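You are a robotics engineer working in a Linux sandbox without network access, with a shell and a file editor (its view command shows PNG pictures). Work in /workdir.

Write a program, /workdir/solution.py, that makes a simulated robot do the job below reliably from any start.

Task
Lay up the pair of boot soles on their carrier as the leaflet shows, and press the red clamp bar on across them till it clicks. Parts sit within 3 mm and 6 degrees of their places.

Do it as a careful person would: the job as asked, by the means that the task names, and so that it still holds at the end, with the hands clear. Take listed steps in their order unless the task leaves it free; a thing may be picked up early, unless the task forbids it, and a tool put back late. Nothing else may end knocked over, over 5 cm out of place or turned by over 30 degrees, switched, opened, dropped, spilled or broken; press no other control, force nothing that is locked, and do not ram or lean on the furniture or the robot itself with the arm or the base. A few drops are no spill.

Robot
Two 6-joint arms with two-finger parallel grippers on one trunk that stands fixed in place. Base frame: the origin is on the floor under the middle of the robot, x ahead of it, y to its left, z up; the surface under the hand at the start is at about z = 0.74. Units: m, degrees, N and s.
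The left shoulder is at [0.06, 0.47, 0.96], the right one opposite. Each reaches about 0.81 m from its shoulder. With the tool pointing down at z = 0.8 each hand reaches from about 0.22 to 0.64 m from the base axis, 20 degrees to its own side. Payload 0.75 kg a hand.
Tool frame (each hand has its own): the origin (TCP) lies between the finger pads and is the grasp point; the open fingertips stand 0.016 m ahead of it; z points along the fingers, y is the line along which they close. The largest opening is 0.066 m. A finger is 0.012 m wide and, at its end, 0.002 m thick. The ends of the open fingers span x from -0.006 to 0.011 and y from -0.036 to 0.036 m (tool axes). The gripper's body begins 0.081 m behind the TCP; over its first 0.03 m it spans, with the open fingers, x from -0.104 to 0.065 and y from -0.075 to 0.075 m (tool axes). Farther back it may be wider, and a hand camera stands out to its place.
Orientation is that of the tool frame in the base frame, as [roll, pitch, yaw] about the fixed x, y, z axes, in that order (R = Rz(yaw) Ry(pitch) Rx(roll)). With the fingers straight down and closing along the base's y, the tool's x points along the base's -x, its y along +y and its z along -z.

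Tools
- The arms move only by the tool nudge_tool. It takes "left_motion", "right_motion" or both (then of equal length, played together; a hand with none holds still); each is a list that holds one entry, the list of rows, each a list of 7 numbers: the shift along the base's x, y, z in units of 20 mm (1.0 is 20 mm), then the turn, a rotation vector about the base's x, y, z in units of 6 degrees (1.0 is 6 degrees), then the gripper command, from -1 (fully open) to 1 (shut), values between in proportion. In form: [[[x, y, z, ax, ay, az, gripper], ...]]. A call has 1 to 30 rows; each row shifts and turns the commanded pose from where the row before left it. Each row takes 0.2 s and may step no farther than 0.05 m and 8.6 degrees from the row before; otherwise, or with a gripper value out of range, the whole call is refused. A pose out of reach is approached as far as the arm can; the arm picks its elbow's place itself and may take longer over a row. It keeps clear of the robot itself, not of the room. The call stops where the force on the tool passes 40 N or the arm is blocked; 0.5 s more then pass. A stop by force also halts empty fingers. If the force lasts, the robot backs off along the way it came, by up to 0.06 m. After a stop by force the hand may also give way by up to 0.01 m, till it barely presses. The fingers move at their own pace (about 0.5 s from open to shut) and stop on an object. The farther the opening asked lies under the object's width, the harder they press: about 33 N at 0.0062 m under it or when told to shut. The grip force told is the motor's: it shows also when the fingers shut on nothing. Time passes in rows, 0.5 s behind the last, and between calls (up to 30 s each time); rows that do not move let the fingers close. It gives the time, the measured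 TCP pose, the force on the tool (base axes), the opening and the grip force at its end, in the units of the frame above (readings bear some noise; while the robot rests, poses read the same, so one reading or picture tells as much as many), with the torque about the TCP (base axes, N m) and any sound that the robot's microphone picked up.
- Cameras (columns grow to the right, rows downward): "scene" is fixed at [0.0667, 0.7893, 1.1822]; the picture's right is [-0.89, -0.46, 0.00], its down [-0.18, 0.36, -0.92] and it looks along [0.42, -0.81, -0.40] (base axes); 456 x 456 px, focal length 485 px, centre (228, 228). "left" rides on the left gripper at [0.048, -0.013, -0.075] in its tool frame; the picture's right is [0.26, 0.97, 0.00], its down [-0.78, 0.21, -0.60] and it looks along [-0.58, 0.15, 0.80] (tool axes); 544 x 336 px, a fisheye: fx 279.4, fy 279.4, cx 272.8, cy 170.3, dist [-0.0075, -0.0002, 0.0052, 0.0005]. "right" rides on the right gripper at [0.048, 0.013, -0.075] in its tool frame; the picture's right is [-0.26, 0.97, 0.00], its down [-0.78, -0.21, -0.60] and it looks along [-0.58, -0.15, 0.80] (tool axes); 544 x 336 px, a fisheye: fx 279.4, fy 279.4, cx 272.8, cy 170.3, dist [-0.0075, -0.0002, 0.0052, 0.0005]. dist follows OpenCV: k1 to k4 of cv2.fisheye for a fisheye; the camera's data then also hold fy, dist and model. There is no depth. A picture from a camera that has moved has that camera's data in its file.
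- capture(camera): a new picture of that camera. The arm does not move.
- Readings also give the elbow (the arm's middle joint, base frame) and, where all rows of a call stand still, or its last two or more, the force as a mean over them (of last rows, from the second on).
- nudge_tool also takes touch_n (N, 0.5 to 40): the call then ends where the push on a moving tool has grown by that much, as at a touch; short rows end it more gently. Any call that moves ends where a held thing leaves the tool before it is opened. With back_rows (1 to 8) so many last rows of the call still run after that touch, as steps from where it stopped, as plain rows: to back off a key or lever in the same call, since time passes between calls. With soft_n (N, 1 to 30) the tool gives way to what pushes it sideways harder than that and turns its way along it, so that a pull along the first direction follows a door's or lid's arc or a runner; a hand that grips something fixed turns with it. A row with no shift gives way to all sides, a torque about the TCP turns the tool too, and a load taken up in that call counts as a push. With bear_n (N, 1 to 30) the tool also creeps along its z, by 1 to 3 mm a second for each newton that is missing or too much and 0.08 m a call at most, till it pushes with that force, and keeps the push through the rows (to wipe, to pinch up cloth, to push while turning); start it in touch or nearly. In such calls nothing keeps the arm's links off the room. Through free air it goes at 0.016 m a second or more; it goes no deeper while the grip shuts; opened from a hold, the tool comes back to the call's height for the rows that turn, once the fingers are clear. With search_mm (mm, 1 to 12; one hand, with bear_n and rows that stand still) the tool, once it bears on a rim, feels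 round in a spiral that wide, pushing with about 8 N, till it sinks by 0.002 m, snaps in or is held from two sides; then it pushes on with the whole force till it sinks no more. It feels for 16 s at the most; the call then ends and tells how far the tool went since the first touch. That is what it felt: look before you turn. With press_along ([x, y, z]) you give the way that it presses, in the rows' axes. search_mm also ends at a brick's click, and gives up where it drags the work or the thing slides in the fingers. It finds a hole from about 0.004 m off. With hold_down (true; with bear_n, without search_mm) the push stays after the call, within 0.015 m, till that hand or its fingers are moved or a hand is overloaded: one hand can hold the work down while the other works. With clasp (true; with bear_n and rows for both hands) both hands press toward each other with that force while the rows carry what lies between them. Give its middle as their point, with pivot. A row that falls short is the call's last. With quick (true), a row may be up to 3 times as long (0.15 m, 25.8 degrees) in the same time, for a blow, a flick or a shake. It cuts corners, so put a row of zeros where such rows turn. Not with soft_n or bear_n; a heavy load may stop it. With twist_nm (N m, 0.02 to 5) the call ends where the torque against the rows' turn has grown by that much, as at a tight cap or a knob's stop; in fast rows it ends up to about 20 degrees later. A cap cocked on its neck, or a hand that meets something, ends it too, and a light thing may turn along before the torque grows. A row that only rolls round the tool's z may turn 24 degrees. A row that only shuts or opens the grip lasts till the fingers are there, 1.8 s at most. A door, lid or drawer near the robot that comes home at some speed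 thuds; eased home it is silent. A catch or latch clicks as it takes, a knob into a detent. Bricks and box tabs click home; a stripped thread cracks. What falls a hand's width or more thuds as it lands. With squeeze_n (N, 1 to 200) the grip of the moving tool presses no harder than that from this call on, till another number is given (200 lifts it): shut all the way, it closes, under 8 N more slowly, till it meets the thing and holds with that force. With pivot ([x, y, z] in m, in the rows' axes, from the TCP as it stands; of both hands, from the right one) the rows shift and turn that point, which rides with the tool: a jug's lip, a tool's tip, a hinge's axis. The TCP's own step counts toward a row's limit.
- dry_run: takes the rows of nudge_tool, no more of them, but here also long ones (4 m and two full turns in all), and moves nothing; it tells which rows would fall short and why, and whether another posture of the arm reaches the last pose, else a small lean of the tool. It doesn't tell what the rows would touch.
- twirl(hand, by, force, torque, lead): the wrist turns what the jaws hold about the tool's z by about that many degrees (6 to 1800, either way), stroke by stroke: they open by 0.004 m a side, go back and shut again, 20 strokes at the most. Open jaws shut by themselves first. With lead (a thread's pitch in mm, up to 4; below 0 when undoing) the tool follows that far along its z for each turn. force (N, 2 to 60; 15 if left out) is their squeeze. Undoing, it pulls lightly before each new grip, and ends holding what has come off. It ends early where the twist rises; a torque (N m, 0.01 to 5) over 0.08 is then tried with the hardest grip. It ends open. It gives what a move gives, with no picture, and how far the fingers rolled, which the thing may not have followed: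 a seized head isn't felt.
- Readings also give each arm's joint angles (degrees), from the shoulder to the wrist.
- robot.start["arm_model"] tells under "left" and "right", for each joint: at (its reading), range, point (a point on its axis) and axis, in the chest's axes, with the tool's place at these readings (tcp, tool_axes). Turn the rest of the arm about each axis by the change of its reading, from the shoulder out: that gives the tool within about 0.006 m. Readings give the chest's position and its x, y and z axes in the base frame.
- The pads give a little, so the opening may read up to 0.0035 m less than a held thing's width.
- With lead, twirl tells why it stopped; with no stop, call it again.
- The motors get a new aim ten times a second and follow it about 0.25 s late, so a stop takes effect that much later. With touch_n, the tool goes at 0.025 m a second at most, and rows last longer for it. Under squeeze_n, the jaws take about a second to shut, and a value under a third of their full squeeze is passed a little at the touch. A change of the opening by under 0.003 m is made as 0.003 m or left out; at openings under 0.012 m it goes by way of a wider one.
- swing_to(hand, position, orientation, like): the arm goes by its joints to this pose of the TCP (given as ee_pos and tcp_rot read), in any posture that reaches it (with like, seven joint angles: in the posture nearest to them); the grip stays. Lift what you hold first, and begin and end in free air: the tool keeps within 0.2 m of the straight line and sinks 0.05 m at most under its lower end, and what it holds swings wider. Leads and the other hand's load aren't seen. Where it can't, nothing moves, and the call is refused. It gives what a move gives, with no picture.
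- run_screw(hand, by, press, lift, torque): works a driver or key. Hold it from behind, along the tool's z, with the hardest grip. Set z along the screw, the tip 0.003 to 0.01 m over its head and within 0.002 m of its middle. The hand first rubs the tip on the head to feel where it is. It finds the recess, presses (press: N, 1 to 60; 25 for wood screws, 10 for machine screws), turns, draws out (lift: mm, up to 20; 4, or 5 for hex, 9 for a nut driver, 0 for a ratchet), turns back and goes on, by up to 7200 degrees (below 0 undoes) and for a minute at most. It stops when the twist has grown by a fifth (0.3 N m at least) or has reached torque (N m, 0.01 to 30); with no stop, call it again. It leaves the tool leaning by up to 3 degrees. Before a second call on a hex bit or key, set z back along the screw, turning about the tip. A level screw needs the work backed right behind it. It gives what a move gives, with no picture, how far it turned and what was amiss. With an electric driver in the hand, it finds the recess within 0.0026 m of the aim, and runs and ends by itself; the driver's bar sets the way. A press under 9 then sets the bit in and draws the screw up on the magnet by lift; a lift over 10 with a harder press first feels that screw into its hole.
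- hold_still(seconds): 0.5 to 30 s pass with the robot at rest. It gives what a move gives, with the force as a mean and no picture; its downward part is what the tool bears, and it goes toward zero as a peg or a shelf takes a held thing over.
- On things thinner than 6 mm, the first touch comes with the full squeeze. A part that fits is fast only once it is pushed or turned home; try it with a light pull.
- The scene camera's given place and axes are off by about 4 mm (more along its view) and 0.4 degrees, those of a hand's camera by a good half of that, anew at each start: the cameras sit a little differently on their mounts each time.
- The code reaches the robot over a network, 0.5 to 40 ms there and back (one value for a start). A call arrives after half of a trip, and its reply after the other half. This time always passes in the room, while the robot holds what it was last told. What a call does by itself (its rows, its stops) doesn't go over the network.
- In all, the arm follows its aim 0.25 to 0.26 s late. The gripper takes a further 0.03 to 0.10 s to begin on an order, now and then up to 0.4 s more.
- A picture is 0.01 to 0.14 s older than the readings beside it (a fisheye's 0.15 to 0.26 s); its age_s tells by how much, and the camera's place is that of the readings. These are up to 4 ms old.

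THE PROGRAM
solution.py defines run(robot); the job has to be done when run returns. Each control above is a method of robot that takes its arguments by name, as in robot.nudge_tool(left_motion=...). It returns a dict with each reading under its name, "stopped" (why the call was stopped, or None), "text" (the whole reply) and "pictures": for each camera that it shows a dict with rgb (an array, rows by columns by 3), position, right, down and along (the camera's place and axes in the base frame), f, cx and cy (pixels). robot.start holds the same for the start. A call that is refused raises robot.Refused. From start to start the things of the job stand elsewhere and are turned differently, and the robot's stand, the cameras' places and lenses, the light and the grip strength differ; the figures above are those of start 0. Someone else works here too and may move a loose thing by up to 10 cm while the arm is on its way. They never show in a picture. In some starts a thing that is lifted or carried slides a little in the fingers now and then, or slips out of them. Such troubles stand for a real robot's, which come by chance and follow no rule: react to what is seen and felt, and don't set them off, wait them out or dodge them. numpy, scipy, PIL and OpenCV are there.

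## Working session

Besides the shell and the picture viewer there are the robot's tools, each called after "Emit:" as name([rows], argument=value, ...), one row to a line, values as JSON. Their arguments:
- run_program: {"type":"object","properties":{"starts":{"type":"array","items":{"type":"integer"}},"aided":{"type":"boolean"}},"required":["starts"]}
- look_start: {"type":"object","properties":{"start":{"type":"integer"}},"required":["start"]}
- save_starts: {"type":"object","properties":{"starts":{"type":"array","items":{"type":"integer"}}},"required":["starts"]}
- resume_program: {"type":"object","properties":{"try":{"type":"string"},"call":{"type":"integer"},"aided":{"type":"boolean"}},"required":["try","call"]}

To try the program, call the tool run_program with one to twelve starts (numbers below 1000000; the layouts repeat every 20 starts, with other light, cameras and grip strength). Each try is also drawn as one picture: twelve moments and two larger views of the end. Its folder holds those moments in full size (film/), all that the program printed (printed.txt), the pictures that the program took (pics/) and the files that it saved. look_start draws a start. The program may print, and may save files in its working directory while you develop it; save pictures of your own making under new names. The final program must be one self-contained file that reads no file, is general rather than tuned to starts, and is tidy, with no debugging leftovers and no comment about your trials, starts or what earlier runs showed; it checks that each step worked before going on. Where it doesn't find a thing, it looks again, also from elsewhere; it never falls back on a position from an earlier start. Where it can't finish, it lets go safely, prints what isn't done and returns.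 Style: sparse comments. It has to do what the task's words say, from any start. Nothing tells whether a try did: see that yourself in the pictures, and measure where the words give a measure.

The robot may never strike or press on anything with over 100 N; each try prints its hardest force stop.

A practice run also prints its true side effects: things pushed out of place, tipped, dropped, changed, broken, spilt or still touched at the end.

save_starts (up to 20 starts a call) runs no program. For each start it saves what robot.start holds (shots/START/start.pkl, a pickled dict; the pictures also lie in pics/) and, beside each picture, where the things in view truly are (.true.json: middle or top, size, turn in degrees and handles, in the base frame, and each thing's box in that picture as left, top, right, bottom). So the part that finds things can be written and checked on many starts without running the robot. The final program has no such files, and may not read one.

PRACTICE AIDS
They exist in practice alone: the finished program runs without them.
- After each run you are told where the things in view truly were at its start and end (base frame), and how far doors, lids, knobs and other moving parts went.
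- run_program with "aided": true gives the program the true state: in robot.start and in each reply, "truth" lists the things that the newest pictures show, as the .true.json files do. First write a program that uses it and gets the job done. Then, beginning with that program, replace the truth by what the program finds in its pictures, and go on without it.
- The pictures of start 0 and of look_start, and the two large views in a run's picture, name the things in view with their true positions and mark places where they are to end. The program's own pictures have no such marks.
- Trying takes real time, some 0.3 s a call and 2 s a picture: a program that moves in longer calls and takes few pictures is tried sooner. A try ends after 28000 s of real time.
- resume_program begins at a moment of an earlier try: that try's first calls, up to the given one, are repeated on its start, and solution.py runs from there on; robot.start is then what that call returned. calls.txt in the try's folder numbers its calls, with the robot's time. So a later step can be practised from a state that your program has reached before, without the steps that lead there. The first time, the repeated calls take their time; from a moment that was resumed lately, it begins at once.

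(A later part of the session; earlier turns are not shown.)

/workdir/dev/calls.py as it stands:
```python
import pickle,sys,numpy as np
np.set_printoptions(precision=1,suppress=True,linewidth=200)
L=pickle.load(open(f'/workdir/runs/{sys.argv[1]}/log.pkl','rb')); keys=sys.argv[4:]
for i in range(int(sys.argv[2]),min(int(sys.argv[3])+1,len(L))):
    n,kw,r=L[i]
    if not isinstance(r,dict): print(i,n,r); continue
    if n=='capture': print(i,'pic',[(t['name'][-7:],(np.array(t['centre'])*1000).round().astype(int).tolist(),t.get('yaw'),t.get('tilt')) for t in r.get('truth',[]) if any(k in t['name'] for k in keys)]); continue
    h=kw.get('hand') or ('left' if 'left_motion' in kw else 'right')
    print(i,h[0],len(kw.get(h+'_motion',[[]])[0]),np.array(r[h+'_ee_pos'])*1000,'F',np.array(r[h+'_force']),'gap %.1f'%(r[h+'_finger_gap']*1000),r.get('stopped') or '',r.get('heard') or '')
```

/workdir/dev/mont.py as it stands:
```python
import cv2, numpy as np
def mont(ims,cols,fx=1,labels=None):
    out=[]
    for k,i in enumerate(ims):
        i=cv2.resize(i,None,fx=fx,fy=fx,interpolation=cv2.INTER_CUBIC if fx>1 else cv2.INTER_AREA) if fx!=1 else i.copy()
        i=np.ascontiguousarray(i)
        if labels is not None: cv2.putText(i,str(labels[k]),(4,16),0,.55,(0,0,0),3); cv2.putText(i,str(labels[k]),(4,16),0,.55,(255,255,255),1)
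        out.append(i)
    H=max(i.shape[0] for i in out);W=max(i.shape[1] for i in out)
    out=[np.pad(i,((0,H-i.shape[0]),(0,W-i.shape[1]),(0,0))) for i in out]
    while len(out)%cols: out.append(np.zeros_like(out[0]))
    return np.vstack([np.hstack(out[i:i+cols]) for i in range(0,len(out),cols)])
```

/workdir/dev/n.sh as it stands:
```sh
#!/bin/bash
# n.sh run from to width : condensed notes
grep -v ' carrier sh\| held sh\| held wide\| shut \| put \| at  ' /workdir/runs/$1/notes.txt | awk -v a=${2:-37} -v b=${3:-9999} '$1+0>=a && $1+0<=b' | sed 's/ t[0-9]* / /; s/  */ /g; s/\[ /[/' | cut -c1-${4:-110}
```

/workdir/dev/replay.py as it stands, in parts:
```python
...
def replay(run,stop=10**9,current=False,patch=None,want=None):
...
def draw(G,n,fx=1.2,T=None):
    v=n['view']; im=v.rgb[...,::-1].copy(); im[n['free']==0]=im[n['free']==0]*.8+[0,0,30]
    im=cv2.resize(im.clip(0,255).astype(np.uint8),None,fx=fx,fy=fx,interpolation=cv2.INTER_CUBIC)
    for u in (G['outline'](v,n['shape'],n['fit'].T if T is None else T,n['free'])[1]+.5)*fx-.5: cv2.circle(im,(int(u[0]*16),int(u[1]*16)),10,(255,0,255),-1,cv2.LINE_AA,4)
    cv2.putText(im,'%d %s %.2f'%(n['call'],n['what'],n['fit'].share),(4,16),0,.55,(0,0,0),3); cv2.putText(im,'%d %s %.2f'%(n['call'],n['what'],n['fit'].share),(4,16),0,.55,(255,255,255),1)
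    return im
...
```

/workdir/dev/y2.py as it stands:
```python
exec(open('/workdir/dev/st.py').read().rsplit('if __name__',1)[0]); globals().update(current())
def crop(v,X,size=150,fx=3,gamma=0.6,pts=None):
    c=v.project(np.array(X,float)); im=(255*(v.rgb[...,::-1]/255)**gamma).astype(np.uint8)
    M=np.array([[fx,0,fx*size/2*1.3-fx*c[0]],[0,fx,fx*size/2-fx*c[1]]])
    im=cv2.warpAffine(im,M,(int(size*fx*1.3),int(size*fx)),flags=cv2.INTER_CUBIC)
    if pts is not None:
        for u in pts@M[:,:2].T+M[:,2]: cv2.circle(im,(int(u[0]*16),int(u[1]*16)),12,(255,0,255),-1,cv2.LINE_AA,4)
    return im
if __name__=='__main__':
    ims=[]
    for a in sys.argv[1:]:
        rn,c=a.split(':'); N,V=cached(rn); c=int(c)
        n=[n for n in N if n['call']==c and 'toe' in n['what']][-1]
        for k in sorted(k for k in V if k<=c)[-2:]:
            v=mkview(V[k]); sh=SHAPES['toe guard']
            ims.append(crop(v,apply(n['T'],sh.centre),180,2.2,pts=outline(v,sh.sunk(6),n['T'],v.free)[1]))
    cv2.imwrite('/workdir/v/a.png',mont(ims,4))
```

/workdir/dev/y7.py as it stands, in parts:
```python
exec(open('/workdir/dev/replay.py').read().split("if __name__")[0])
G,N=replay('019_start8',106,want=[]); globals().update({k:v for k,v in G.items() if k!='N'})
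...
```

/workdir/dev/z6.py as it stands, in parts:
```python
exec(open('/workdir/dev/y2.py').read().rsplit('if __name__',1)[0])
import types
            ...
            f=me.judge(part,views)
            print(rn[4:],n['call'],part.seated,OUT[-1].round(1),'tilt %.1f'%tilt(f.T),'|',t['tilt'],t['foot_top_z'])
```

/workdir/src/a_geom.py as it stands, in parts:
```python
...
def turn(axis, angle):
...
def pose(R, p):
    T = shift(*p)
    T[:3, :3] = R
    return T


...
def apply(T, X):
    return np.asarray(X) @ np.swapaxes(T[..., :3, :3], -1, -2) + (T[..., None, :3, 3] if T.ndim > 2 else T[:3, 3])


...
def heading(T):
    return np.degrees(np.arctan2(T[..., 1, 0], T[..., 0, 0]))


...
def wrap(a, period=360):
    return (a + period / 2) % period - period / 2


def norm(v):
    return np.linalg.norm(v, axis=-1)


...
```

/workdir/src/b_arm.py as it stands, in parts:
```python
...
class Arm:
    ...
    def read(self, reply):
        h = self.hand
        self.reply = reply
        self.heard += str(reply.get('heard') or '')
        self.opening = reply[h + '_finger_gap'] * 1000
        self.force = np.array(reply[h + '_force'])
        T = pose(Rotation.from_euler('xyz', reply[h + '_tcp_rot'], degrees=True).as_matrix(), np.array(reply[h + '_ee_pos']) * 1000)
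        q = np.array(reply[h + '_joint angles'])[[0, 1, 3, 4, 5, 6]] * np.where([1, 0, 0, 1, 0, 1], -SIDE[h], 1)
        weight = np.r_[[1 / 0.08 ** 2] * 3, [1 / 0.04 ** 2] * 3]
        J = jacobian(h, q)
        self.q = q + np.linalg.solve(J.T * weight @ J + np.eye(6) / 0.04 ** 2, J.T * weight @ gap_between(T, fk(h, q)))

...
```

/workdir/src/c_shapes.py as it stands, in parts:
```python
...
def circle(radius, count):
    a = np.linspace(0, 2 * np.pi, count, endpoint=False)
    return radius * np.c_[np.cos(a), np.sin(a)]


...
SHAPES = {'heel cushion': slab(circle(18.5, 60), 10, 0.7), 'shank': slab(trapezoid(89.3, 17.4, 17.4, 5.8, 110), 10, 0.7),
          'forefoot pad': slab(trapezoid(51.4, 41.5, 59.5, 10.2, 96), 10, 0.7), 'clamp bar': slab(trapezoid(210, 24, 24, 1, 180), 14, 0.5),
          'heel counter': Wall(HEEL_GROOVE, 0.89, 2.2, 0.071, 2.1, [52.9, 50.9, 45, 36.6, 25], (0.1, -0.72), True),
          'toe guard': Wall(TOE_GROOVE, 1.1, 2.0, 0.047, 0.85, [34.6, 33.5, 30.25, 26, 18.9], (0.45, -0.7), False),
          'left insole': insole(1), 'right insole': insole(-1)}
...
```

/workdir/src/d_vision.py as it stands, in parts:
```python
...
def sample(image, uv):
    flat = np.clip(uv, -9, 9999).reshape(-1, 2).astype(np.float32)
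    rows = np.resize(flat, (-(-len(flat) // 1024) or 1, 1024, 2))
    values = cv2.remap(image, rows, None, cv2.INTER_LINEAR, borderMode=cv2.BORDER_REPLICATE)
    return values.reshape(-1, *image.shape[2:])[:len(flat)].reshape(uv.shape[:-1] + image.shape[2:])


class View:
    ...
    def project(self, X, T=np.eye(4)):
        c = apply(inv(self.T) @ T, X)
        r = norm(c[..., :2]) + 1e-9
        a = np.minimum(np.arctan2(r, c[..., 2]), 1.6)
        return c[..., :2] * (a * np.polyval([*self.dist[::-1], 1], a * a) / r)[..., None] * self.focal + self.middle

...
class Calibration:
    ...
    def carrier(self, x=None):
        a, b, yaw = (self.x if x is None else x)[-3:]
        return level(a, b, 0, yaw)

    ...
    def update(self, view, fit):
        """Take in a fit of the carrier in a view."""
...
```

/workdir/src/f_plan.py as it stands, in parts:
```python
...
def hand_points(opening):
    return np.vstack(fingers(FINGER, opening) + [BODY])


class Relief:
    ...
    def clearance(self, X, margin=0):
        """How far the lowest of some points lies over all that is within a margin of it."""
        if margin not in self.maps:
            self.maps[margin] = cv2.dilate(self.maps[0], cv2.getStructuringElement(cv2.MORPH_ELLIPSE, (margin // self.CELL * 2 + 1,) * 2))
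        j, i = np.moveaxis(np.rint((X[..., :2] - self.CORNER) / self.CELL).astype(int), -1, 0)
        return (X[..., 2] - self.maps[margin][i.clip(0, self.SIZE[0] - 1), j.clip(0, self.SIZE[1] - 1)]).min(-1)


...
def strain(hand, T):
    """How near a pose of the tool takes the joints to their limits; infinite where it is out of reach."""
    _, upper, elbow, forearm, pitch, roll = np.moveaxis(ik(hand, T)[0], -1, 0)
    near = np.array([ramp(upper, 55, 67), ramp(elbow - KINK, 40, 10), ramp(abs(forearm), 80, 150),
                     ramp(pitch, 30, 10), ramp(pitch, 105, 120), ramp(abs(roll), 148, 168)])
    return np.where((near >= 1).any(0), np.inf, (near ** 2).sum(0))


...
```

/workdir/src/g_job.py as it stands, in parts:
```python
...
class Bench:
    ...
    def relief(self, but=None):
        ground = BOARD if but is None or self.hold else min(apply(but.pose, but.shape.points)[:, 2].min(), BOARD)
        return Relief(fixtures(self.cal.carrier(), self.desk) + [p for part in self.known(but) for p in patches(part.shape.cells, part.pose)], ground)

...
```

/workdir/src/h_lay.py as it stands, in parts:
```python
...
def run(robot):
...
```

```bash
cd /workdir && grep -A1 -B3 "missed" runs/020_start37/notes.txt | cut -c1-130; awk '$1>=603' runs/020_start37/notes.txt | cut -c1-110 | awk '{c[$1]++; if(c[$1]<3) print}'; dev/n.sh 020_start24 383 398; cat dev/replay.py
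```

```text
149 t344 left forefoot pad sh0.74 n67 [ 2.24  9.28  2.6   0.3  -0.08  0.72  0.74  0.06]
151 t348 at  [-0.15  0.39 -0.95  0.34  0.29 -0.16]
152 t350 shut  0.0 24.2
156 t356 TROUBLE  the fingers missed the left forefoot pad
158 t361 carrier sh0.96 n557 [ 0.85  0.43 -0.4   0.05 -0.24 -0.07]
--
201 t466 right forefoot pad sh0.87 n60 [ 1.05  0.43  1.21 -0.04 -0.01  0.36  0.87  0.42]
204 t472 at  [ 0.9   0.16  1.3   0.03 -0.2  -0.06]
205 t473 shut  0.0 23.0
209 t479 TROUBLE  the fingers missed the right forefoot pad
211 t485 carrier sh0.96 n519 [ 0.27 -0.92  0.79  0.13 -0.09  0.02]
--
214 t493 right forefoot pad sh0.85 n96 [ 6.63 -8.74 -0.94  0.09 -0.11  9.81  0.85  0.14]
217 t500 at  [-1.18 -1.76  2.21 -0.16  0.14 -0.09]
218 t501 shut  0.0 25.1
222 t507 TROUBLE  the fingers missed the right forefoot pad
224 t512 carrier sh0.97 n502 [-0.71  0.35  1.7   0.15  0.16  0.1 ]
--
479 t1009 left insole sh0.72 n130 [ 0.1  -2.78  1.24 -0.66 -0.23 -1.7   0.72  1.19]
481 t1013 at  [ 0.45 -0.98  0.67 -0.04  0.01  0.07]
482 t1015 shut  0.0 24.0
486 t1020 TROUBLE  the fingers missed the left insole
488 t1027 carrier sh0.90 n145 [-0.12 -1.03 -0.04  0.24 -0.02  0.07]
603 t1294 clamp bar sh0.94 n105 [-0.6  -0.66  1.71  0.74 -0.15 -0.1   0.94  0.76]
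603 t1294 inspect  [-0.6  -0.66  1.71  0.74 -0.15 -0.1   0.94]
607 t1301 pressed  15 [ 1.7  0.4 12.7] [0.89 0.4  1.02] 
608 TEXT  snap
608 t1303 pressed  25 [-1.7 -1.5 20.4] [0.8  0.27 0.17] snap
613 t1311 carrier sh0.33 n78 [-0.25 14.29 -1.62 -3.11 -0.73  0.87]
613 t1311 carrier sh0.14 n168 [-13.08  -1.21   4.18  -0.8   -0.03   5.06]
615 t1319 carrier sh0.13 n80 [-8.09  7.02  0.12  0.02  0.08 -0.32]
615 t1319 carrier sh0.19 n145 [-6.44  7.05 -3.3  -0.74  1.17  3.63]
618 t1331 carrier sh0.32 n77 [ 3.88 11.72 -0.95 -2.33  0.34 -1.01]
618 t1331 carrier sh0.24 n68 [ 2.46  9.18 -0.4  -0.48  0.35 -4.02]
623 t1345 carrier sh0.08 n114 [-2.46 12.83 -0.75 -0.66 -0.11 -1.26]
625 t1352 carrier sh0.95 n142 [-0.11 -0.47  0.44  0.04 -0.07  0.12]
385 left heel counter sh0.91 n125 [-0.33 0.5 -0.65 -0.6 -0.49 -0.89 0.91 0.78]
385 inspect [-0.33 0.5 -0.65 -0.6 -0.49 -0.89 0.91]
385 plan clamp bar left inf -50
392 clamp bar sh0.98 n497 [-2.12 -0.62 6.46 0.1 0.21 -2.32 0.98 0.23]
392 clamp bar sh0.98 n497 [0.38 -0.62 -2.53 0.1 0.21 -2.32 0.98 0.23]
392 clamp bar sh0.90 n495 [-10.18 1.6 6.4 0.1 0.2 -2.32 0.9 0.22]
396 clamp bar sh0.90 n334 [-0.49 0.3 0.44 0.95 0.03 0.13 0.9 1.08]
396 plan clamp bar left inf -50
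"""replay a run through its own solution.py (or the current sources) and collect the notes with views"""
import sys,pickle,glob,cv2,numpy as np
exec(open('/workdir/dev/mont.py').read())
class End(BaseException): pass
class Fake:
    class Refused(Exception): pass
    def __init__(s,run,stop):
        s.dir=glob.glob(f'/workdir/runs/{run}')[0]; s.log=pickle.load(open(s.dir+'/log.pkl','rb')); s.start=s.log[0][2]; s.k=0; s.stop=stop
        s.files=sorted((f for f in glob.glob(s.dir+'/pics/*.png') if not f.split('/')[-1].startswith('000')),key=lambda f:int(f.split('/')[-1].split('_')[0]))[-sum(l[0]=='capture' for l in s.log):]
    def __getattr__(s,name):
        def call(**kw):
            s.k+=1
            if s.k>=len(s.log) or s.k>s.stop: raise End
            n,k,r=s.log[s.k]
            if n!=name: print('diverged at',s.k,n,name); raise End
            if isinstance(r,str): raise s.Refused(r)
            return dict(r,pictures={c:dict(p,rgb=cv2.imread(s.files.pop(0))[...,::-1].copy()) for c,p in r.get('pictures',{}).items()})
        return call
def replay(run,stop=10**9,current=False,patch=None,want=None):
    G={}; F=Fake(run,stop); N=[]
    src=''.join(open(f).read() for f in sorted(glob.glob('/workdir/src/[a-y]_*.py'))) if current else open(F.dir+'/solution.py').read().split('\nimport pickle, traceback')[0]
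    exec(compile(src,'sol','exec'),G)
    def note(what,view,fit,shape,free,data):
        if want is not None and F.k not in want: return
        if view is not None: import copy; view=copy.copy(view)
        N.append(dict(call=F.k,what=what,view=view,fit=fit,shape=shape,free=free,data=data))
    G['note']=note
    init=G['View'].__init__; old=[]
    def vinit(v,*a):
        init(v,*a); old.append(v)
        if len(old)>8: o=old.pop(0); o.likeness={}; o.rgb=o.rgb.astype(np.uint8)
    G['View'].__init__=vinit
    if patch: patch(G)
    if 'SKIP' in open(F.dir+'/notes.txt').read():
        _lay=G['Job'].lay
        def lay(s,part):
            try: _lay(s,part)
            except G['Trouble'] as t: G['note']('SKIP',None,None,None,None,str(t))
        G['Job'].lay=lay
    G['job']=job=G['Job'](F)
    try: job.work()
    except End: pass
    except G['Trouble'] as e: print('Trouble',e)
    return G,N
def draw(G,n,fx=1.2,T=None):
    v=n['view']; im=v.rgb[...,::-1].copy(); im[n['free']==0]=im[n['free']==0]*.8+[0,0,30]
    im=cv2.resize(im.clip(0,255).astype(np.uint8),None,fx=fx,fy=fx,interpolation=cv2.INTER_CUBIC)
    for u in (G['outline'](v,n['shape'],n['fit'].T if T is None else T,n['free'])[1]+.5)*fx-.5: cv2.circle(im,(int(u[0]*16),int(u[1]*16)),10,(255,0,255),-1,cv2.LINE_AA,4)
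    cv2.putText(im,'%d %s %.2f'%(n['call'],n['what'],n['fit'].share),(4,16),0,.55,(0,0,0),3); cv2.putText(im,'%d %s %.2f'%(n['call'],n['what'],n['fit'].share),(4,16),0,.55,(255,255,255),1)
    return im
np.set_printoptions(precision=2,suppress=True,linewidth=190)
if __name__=='__main__':
    want=[a.split(':') for a in sys.argv[2:]]
    G,N=replay(sys.argv[1],max(int(w[0]) for w in want),want=[int(w[0]) for w in want]); ims=[]
    for w in want:
        c=[n for n in N if n['call']==int(w[0]) and n['view'] is not None and (w[1] in n['what'] if len(w)>1 else True)]
        ims.append(draw(G,c[-1]))
    cv2.imwrite('/workdir/v/a.png',mont(ims,min(3,len(ims))))
```

```bash
cd /workdir && python3 dev/calls.py 020_start37 147 160 pad;  python3 dev/calls.py 020_start37 199 226 pad | grep -v ' r 2 \| r 1 '; python3 dev/calls.py 020_start37 477 490 'left ins'; cat > dev/prof.py <<'E'
exec(open('/workdir/dev/replay.py').read().split("if __name__")[0])
import cProfile,pstats
cProfile.run("G,N=replay(sys.argv[1],want=[149,201,214,479,613,615,618,625])",'/tmp/prof')
pstats.Stats('/tmp/prof').sort_stats('cumtime').print_stats('sol',22)
pickle.dump([dict(call=n['call'],im=draw(G,n)) for n in N if n['view'] is not None and (n['call']>600 or n['what']!='carrier')],open('/tmp/ims.pkl','wb'))
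E
time python3 dev/prof.py 020_start37 | tail -28 | cut -c1-110
```

```text
147 r 24 [ 540.8 -288.5  989.4] F [3.5 0.7 0.8] gap 65.7  
148 l 23 [631.9 143.8 816.3] F [ 3.2 -2.2 -1.5] gap 65.7  
149 pic [('oot pad', [633, 150, 754], -90.0, 0), ('oot pad', [651, -261, 754], -90.0, 0)]
150 l 2 [631.8 144.  816.1] F [ 2.3 -2.2 -1.5] gap 65.7  
151 l 12 [632.5 154.5 773.7] F [-2.4  1.4  0.2] gap 65.7  
152 l 2 [635.  155.2 778.7] F [-0.7  1.1  0.5] gap 0.0  
153 l 1 [634.7 154.5 778.5] F [-2.   0.4 -0.6] gap 0.0  
154 l 2 [635.6 155.3 779.3] F [-0.3 -0.1 -0.5] gap 66.0  
155 l 11 [636.4 154.9 823.9] F [ 0.8 -0.1  0.3] gap 66.0  
156 l 2 [636.1 154.8 823.9] F [-1.2  0.8 -0.5] gap 66.0  
157 l 25 [411.2 -45.8 951.1] F [ 0.   0.1 -0.1] gap 66.0  
158 pic [('oot pad', [659, 138, 754], -107.0, 0), ('oot pad', [651, -261, 754], -90.0, 0)]
159 l 25 [634.6 152.8 822.9] F [ 0.5  0.6 -1.2] gap 66.0  
160 pic [('oot pad', [659, 138, 754], -107.0, 0), ('oot pad', [651, -261, 754], -90.0, 0)]
199 l 9 [525.  176.5 988.9] F [ 1.7 -0.6  1.1] gap 66.0  
200 r 24 [ 659.8 -266.5  815.2] F [-1.6  0.7 -1. ] gap 65.7  
201 pic [('oot pad', [605, 9, 777], -98.0, 0), ('oot pad', [651, -261, 754], -90.0, 0)]
203 r 12 [ 662.  -266.   771.2] F [-2.1 -0.8  0.1] gap 65.7  
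204 r 10 [ 661.9 -265.8  770.8] F [ 0.  -0.5  0. ] gap 65.7  
208 r 11 [ 661.5 -264.2  814.2] F [ 1.   0.2 -0.3] gap 65.7  
210 r 25 [423.5 -86.  952. ] F [ 0.9  0.5 -0.5] gap 65.7  
211 pic [('oot pad', [605, 9, 777], -98.0, 0), ('oot pad', [657, -270, 754], -80.0, 0)]
212 r 30 [ 656.3 -263.1  815.4] F [-3.9 -1.9  0.6] gap 65.7  
213 r 3 [ 656.7 -263.2  815.5] F [ 0.4 -0.3 -0.8] gap 65.7  
214 pic [('oot pad', [605, 9, 777], -98.0, 0), ('oot pad', [657, -270, 754], -80.0, 0)]
216 r 16 [ 662.8 -273.1  764.5] F [-1.4 -0.7 -1. ] gap 65.7  
217 r 10 [ 662.3 -273.5  769.6] F [-2.3 -0.2 -0.4] gap 65.7  
221 r 11 [ 663.  -273.7  814.8] F [-1.3 -1.5 -0.1] gap 66.0  
223 r 20 [ 556.8 -152.3  960.8] F [-1.8 -1.5 -0.7] gap 66.0  
224 pic [('oot pad', [605, 9, 777], -98.0, 0), ('oot pad', [657, -261, 754], -79.0, 0)]
225 r 30 [ 633.6 -208.8  865.1] F [0.4 0.1 1.9] gap 66.0  
226 r 19 [ 662.1 -270.5  812.5] F [-1.  -0.8 -0.5] gap 66.0  
477 r 30 [ 487.6 -408.8  817.9] F [ 3.3 -0.1 -2.4] gap 66.0  
478 r 14 [ 496.7 -421.7  826.5] F [ 1.8 -0.3 -0.2] gap 66.0  
479 pic [(' insole', [518, -395, 762], -28.0, 5)]
480 r 2 [ 496.7 -421.7  826.5] F [ 2.1  0.  -0.6] gap 66.0  
481 r 12 [ 495.6 -425.5  784.4] F [ 0.7 -0.8  0.4] gap 66.0  
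482 r 2 [ 495.8 -425.5  784.6] F [-0.9  0.   0. ] gap 0.0  
483 r 1 [ 495.4 -425.5  784.5] F [-0.8 -0.4 -0.7] gap 0.0  
484 r 2 [ 495.5 -425.5  784.6] F [ 0.4 -0.7 -0.7] gap 65.7  
485 r 11 [ 494.4 -425.3  830.1] F [-0.4  0.5 -0.8] gap 65.7  
486 r 2 [ 494.4 -425.4  830.2] F [ 0.7 -0.3 -0.2] gap 65.7  
487 r 29 [428.9 -57.5 957.1] F [3.  1.9 1.3] gap 65.7  
488 pic [(' insole', [500, -388, 760], -41.0, 12)]
489 r 29 [ 495.4 -424.6  827.7] F [-0.2 -0.4 -0.1] gap 65.7  
490 pic [(' insole', [500, -388, 760], -41.0, 12)]
   List reduced from 2455 to 212 due to restriction <'sol'>
   List reduced from 212 to 22 due to restriction <22>

   ncalls  tottime  percall  cumtime  percall filename:lineno(function)
        1    0.000    0.000   90.474   90.474 sol:1488(work)
       43    0.000    0.000   90.437    2.103 sol:1463(persist)
       45    0.000    0.000   77.828    1.730 sol:1475(advance)
       17    0.001    0.000   68.818    4.048 sol:1339(lay)
      491    0.147    0.000   39.602    0.081 sol:591(lock)
      200    0.005    0.000   36.713    0.184 sol:1018(look)
       17    0.001    0.000   33.691    1.982 sol:1300(put)
       17    0.020    0.001   27.849    1.638 sol:1257(lower)
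   333739    8.076    0.000   26.324    0.000 sol:499(project)
       21    0.002    0.000   25.544    1.216 sol:1214(approach)
      103    0.008    0.000   25.445    0.247 sol:1038(check_hold)
     1213    1.045    0.001   25.063    0.021 sol:561(__init__)
      360    0.005    0.000   22.036    0.061 sol:1052(<genexpr>)
    22430    1.598    0.000   20.325    0.001 sol:505(paint)
       41    0.001    0.000   17.495    0.427 sol:1211(plan)
       41    0.005    0.000   17.245    0.421 sol:889(plan)
      108    0.065    0.001   17.125    0.159 sol:891(costs)
      199    0.144    0.001   17.081    0.086 sol:807(awkwardness)
      805    0.015    0.000   16.131    0.020 sol:1028(locate)
    10416    0.798    0.000   15.313    0.001 sol:530(outline)
       73    0.004    0.000   14.492    0.199 sol:1131(refine)
     1395    0.951    0.001   14.483    0.010 sol:598(contrast)


real	1m32.212s
user	1m24.489s
sys	0m5.682s
```

```bash
cd /workdir && cat > dev/z7.py <<'E'
exec(open('/workdir/dev/y2.py').read().rsplit('if __name__',1)[0])
import re
# closing direction and contact spot in the true pad frame at each shut on a pad
for d in sorted(glob.glob('/workdir/runs/01[6-9]_*')+glob.glob('/workdir/runs/02*')):
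    L=pickle.load(open(d+'/log.pkl','rb')); name=''
    for l in open(d+'/notes.txt'):
        w=l.split()
        if len(w)>3 and w[2]=='plan': name=l; lean=w[-1]
        if len(w)>3 and w[2]=='at': at=l[l.index('['):].strip()
        if len(w)>3 and w[2]=='shut' and 'pad' in name:
            i=int(w[0]); h='left' if 'left_motion' in L[i][1] else 'right'; r=L[i-1][2]
            T=pose(Rotation.from_euler('xyz',r[h+'_tcp_rot'],degrees=True).as_matrix(),np.array(r[h+'_ee_pos'])*1000)
            tr=[l[2]['truth'] for l in L[:i] if l[0]=='capture'][-1]; t=min([t for t in tr if 'pad' in t['name']],key=lambda t:norm(np.array(t['centre'])*1000-T[:3,3]))
            dz=L[i][2][h+'_ee_pos'][2]*1000-T[2,3]
            print(d[14:],i,'lean',lean,'yaw %.0f'%wrap(heading(T@turn(2,90))-t['yaw']-180,180),'gap %.1f'%float(w[3]),'rise %.1f'%dz,at[:20],t['foot_top_z'][0])
E
python3 dev/z7.py; python3 - <<'E'
import pickle,cv2
exec(open('/workdir/dev/mont.py').read())
I=pickle.load(open('/tmp/ims.pkl','rb')); print([i['call'] for i in I])
sel=[i['im'] for i in I if i['call']<600][:4]+[[i['im'] for i in I if i['call']==c][0] for c in (613,625)]
cv2.imwrite('/workdir/v/a.png',mont(sel,3))
E
```

```text
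016_start0 116 lean 25 yaw -10 gap 45.3 rise 0.0 [-0.17 -1.24 -0.86 - 0.749
016_start7 132 lean 20 yaw 89 gap 42.6 rise 0.0 [ 0.49  0.    0.38 - 0.749
016_start7 149 lean 15 yaw 89 gap 42.4 rise 0.1 [ 0.49  1.72 -0.81   0.749
018_start0 123 lean 25 yaw -10 gap 45.3 rise 0.3 [0.18 0.72 1.09 0.04 0.749
018_start0 144 lean 25 yaw 5 gap 45.3 rise 0.3 [ 0.14 -0.56  0.75 - 0.749
018_start3 255 lean 10 yaw -87 gap 42.5 rise 0.4 [ 0.65 -0.18 -0.72 - 0.749
018_start3 274 lean -45 yaw 19 gap 45.6 rise 0.1 [ 2.67  2.13 -0.23 - 0.749
018_start3 307 lean 35 yaw -87 gap 0.0 rise 1.5 [-1.14 -0.1   0.58 - 0.772
018_start3 317 lean 35 yaw -87 gap 42.5 rise 0.5 [ 0.53  0.82 -1.05 - 0.772
018_start7 122 lean 20 yaw 89 gap 42.6 rise -0.5 [ 0.06 -2.62 -0.7  - 0.749
018_start7 141 lean 20 yaw 89 gap 42.4 rise 0.0 [-0.66  0.25 -0.4    0.749
019_start0 196 lean 25 yaw -11 gap 45.6 rise 0.3 [ 1.55 -0.48  0.64 - 0.749
019_start0 216 lean 25 yaw 5 gap 45.3 rise 0.2 [-0.48  0.55 -0.54   0.749
019_start14 138 lean 20 yaw 88 gap 42.6 rise 0.7 [-0.07  0.28  0.63   0.749
019_start14 157 lean 30 yaw -89 gap 42.3 rise 0.2 [-0.1   0.52 -0.28   0.749
019_start14 182 lean 10 yaw 89 gap 42.6 rise 0.1 [ 1.77  0.1  -0.24   0.749
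019_start3 156 lean 10 yaw -86 gap 42.5 rise 0.0 [ 0.41  0.68  0.17   0.749
019_start3 175 lean -45 yaw 19 gap 45.8 rise 0.9 [ 0.5   1.    0.78   0.749
019_start5 132 lean 20 yaw -87 gap 42.5 rise 0.1 [-1.1   1.53  0.81   0.749
019_start5 153 lean 35 yaw 13 gap 45.5 rise 0.7 [ 1.09 -1.39 -0.32 - 0.749
019_start7 126 lean 20 yaw 89 gap 42.6 rise 0.2 [-0.01  0.8  -0.49   0.749
019_start7 145 lean 15 yaw 89 gap 42.4 rise 0.0 [-1.46 -0.56 -0.22 - 0.749
019_start8 194 lean 40 yaw -11 gap 0.0 rise 0.0 [ 5.93 -2.39  9.94 - 0.749
019_start8 205 lean -40 yaw -11 gap 45.4 rise 0.3 [-0.61  0.92 -1.65   0.749
019_start8 246 lean 35 yaw 10 gap 45.4 rise 0.6 [ 1.09  0.29  0.75   0.749
020_start24 133 lean 35 yaw -11 gap 45.3 rise -0.2 [ 0.49  1.24 -1.3  - 0.749
020_start24 164 lean 25 yaw 90 gap 42.5 rise 0.2 [-0.82 -1.28 -0.43 - 0.749
020_start37 152 lean -45 yaw -8 gap 0.0 rise 5.0 [-0.15  0.39 -0.95   0.749
020_start37 178 lean 40 yaw -14 gap 46.5 rise -0.7 [ 1.02  1.59 -0.95   0.749
020_start37 205 lean -30 yaw 10 gap 0.0 rise 1.7 [ 0.9   0.16  1.3    0.749
020_start37 218 lean 25 yaw -10 gap 0.0 rise 1.7 [-1.18 -1.76  2.21 - 0.749
020_start37 231 lean 40 yaw 19 gap 45.5 rise -0.1 [ 1.91  1.33  1.78   0.749
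[149, 201, 214, 479, 613, 613, 613, 615, 615, 618, 618, 618, 625]
```

View /workdir/v/a.png

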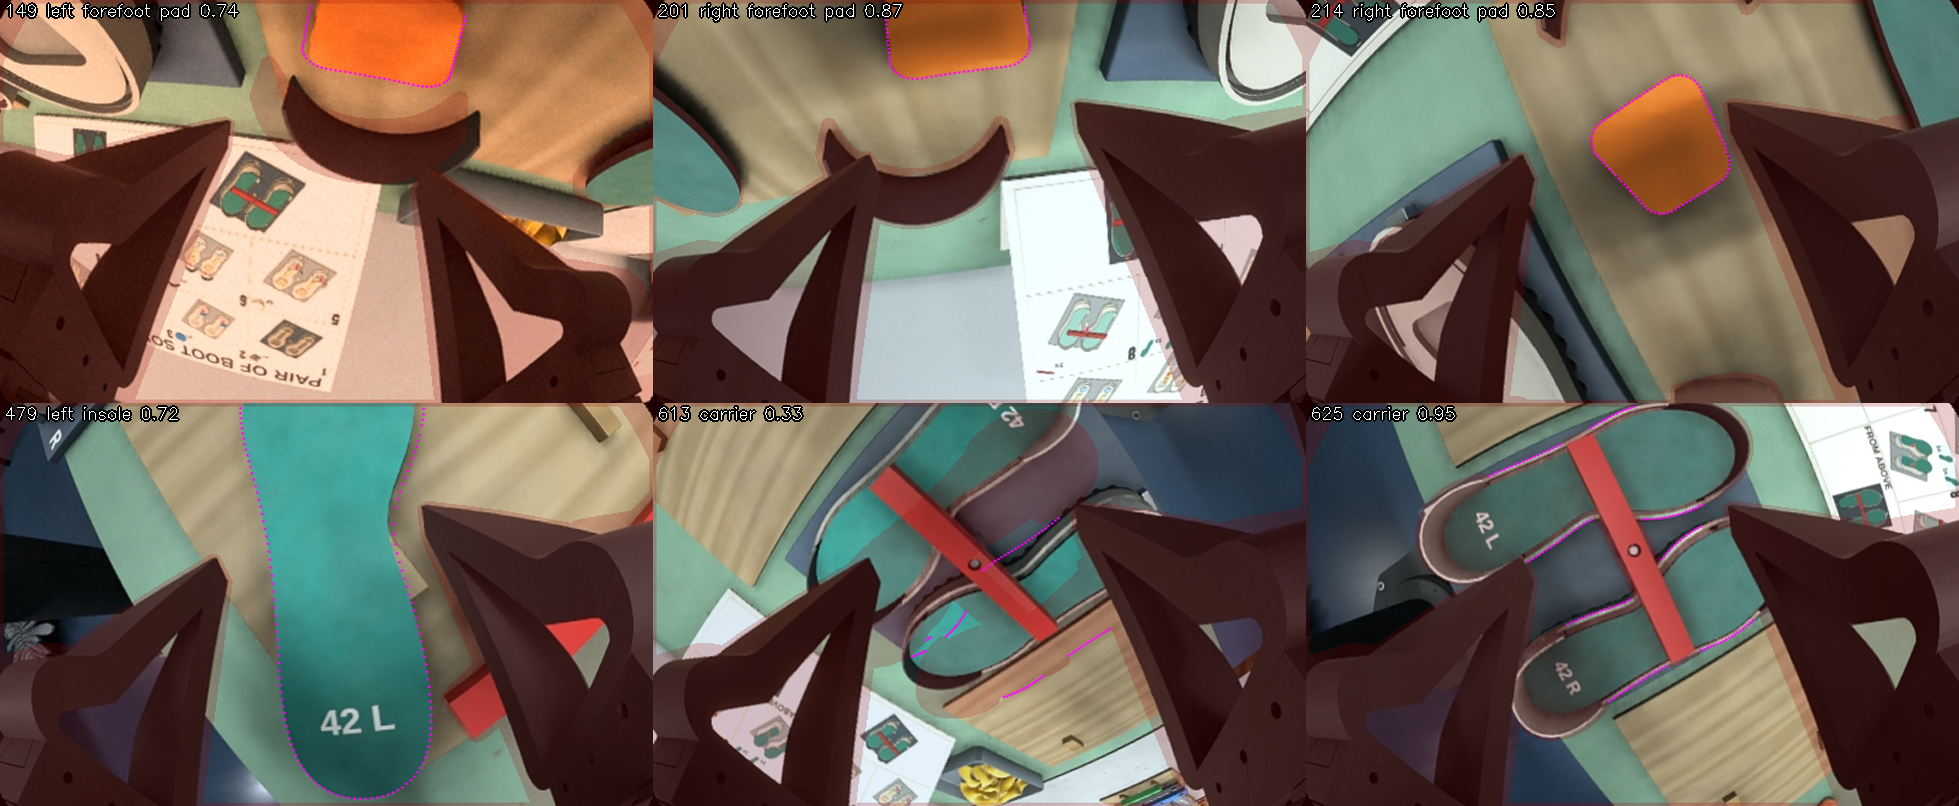

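```bash
cd /workdir && cat > dev/z8.py <<'E'
exec(open('/workdir/dev/replay.py').read().split("if __name__")[0])
keep={}
def patch(G):
    d=G['Job'].draw_carrier
    def dc(s): keep['ins']=[p.pose.copy() for p in s.parts[10:12]]; keep['c']=s.cal.carrier(); d(s)
    G['Job'].draw_carrier=dc
G,N=replay('020_start24',396,patch=patch,want=range(386,397)); job=G['job']; globals().update({k:v for k,v in G.items() if k not in('run','note')})
bar=job.parts[-1]; print('desk',job.desk[:2,3],heading(job.desk),'after survey',keep['c'][:2,3],heading(keep['c']),'now',job.cal.carrier()[:2,3],heading(job.cal.carrier()),'bar',bar.pose[:3,3],heading(bar.pose))
R=job.relief(bar); tools=bar.pose@bar.grasps
print(np.isfinite(strain('right',tools)).sum(),R.clearance(apply(tools,hand_points(39)),2).max())
ims=[]
for v in list({id(n['view']):n['view'] for n in N if n['view'] is not None}.values())[:3]:
    x,y=np.meshgrid(np.arange(-200,200,.6),np.arange(120,-120,-.6)); im=sample(v.rgb.astype(np.float32),v.project(np.stack([x,y,0*x],-1),keep['ins'][0]))[...,::-1].astype(np.uint8).copy()
    for u in SHAPES['left insole'].foot: cv2.circle(im,(int((u[0]+200)/.6),int((120-u[1])/.6)),1,(255,0,255),-1)
    ims.append(im)
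cv2.imwrite('/workdir/v/a.png',mont(ims,3))
E
python3 dev/z8.py
```

```text
Traceback (most recent call last):
  File "/workdir/dev/z8.py", line 8, in <module>
    bar=job.parts[-1]; print('desk',job.desk[:2,3],heading(job.desk),'after survey',keep['c'][:2,3],heading(keep['c']),'now',job.cal.carrier()[:2,3],heading(job.cal.carrier()),'bar',bar.pose[:3,3],heading(bar.pose))
                                                                                                                                                                                      ~~~~~~~~^^^^^^
TypeError: 'NoneType' object is not subscriptable
```

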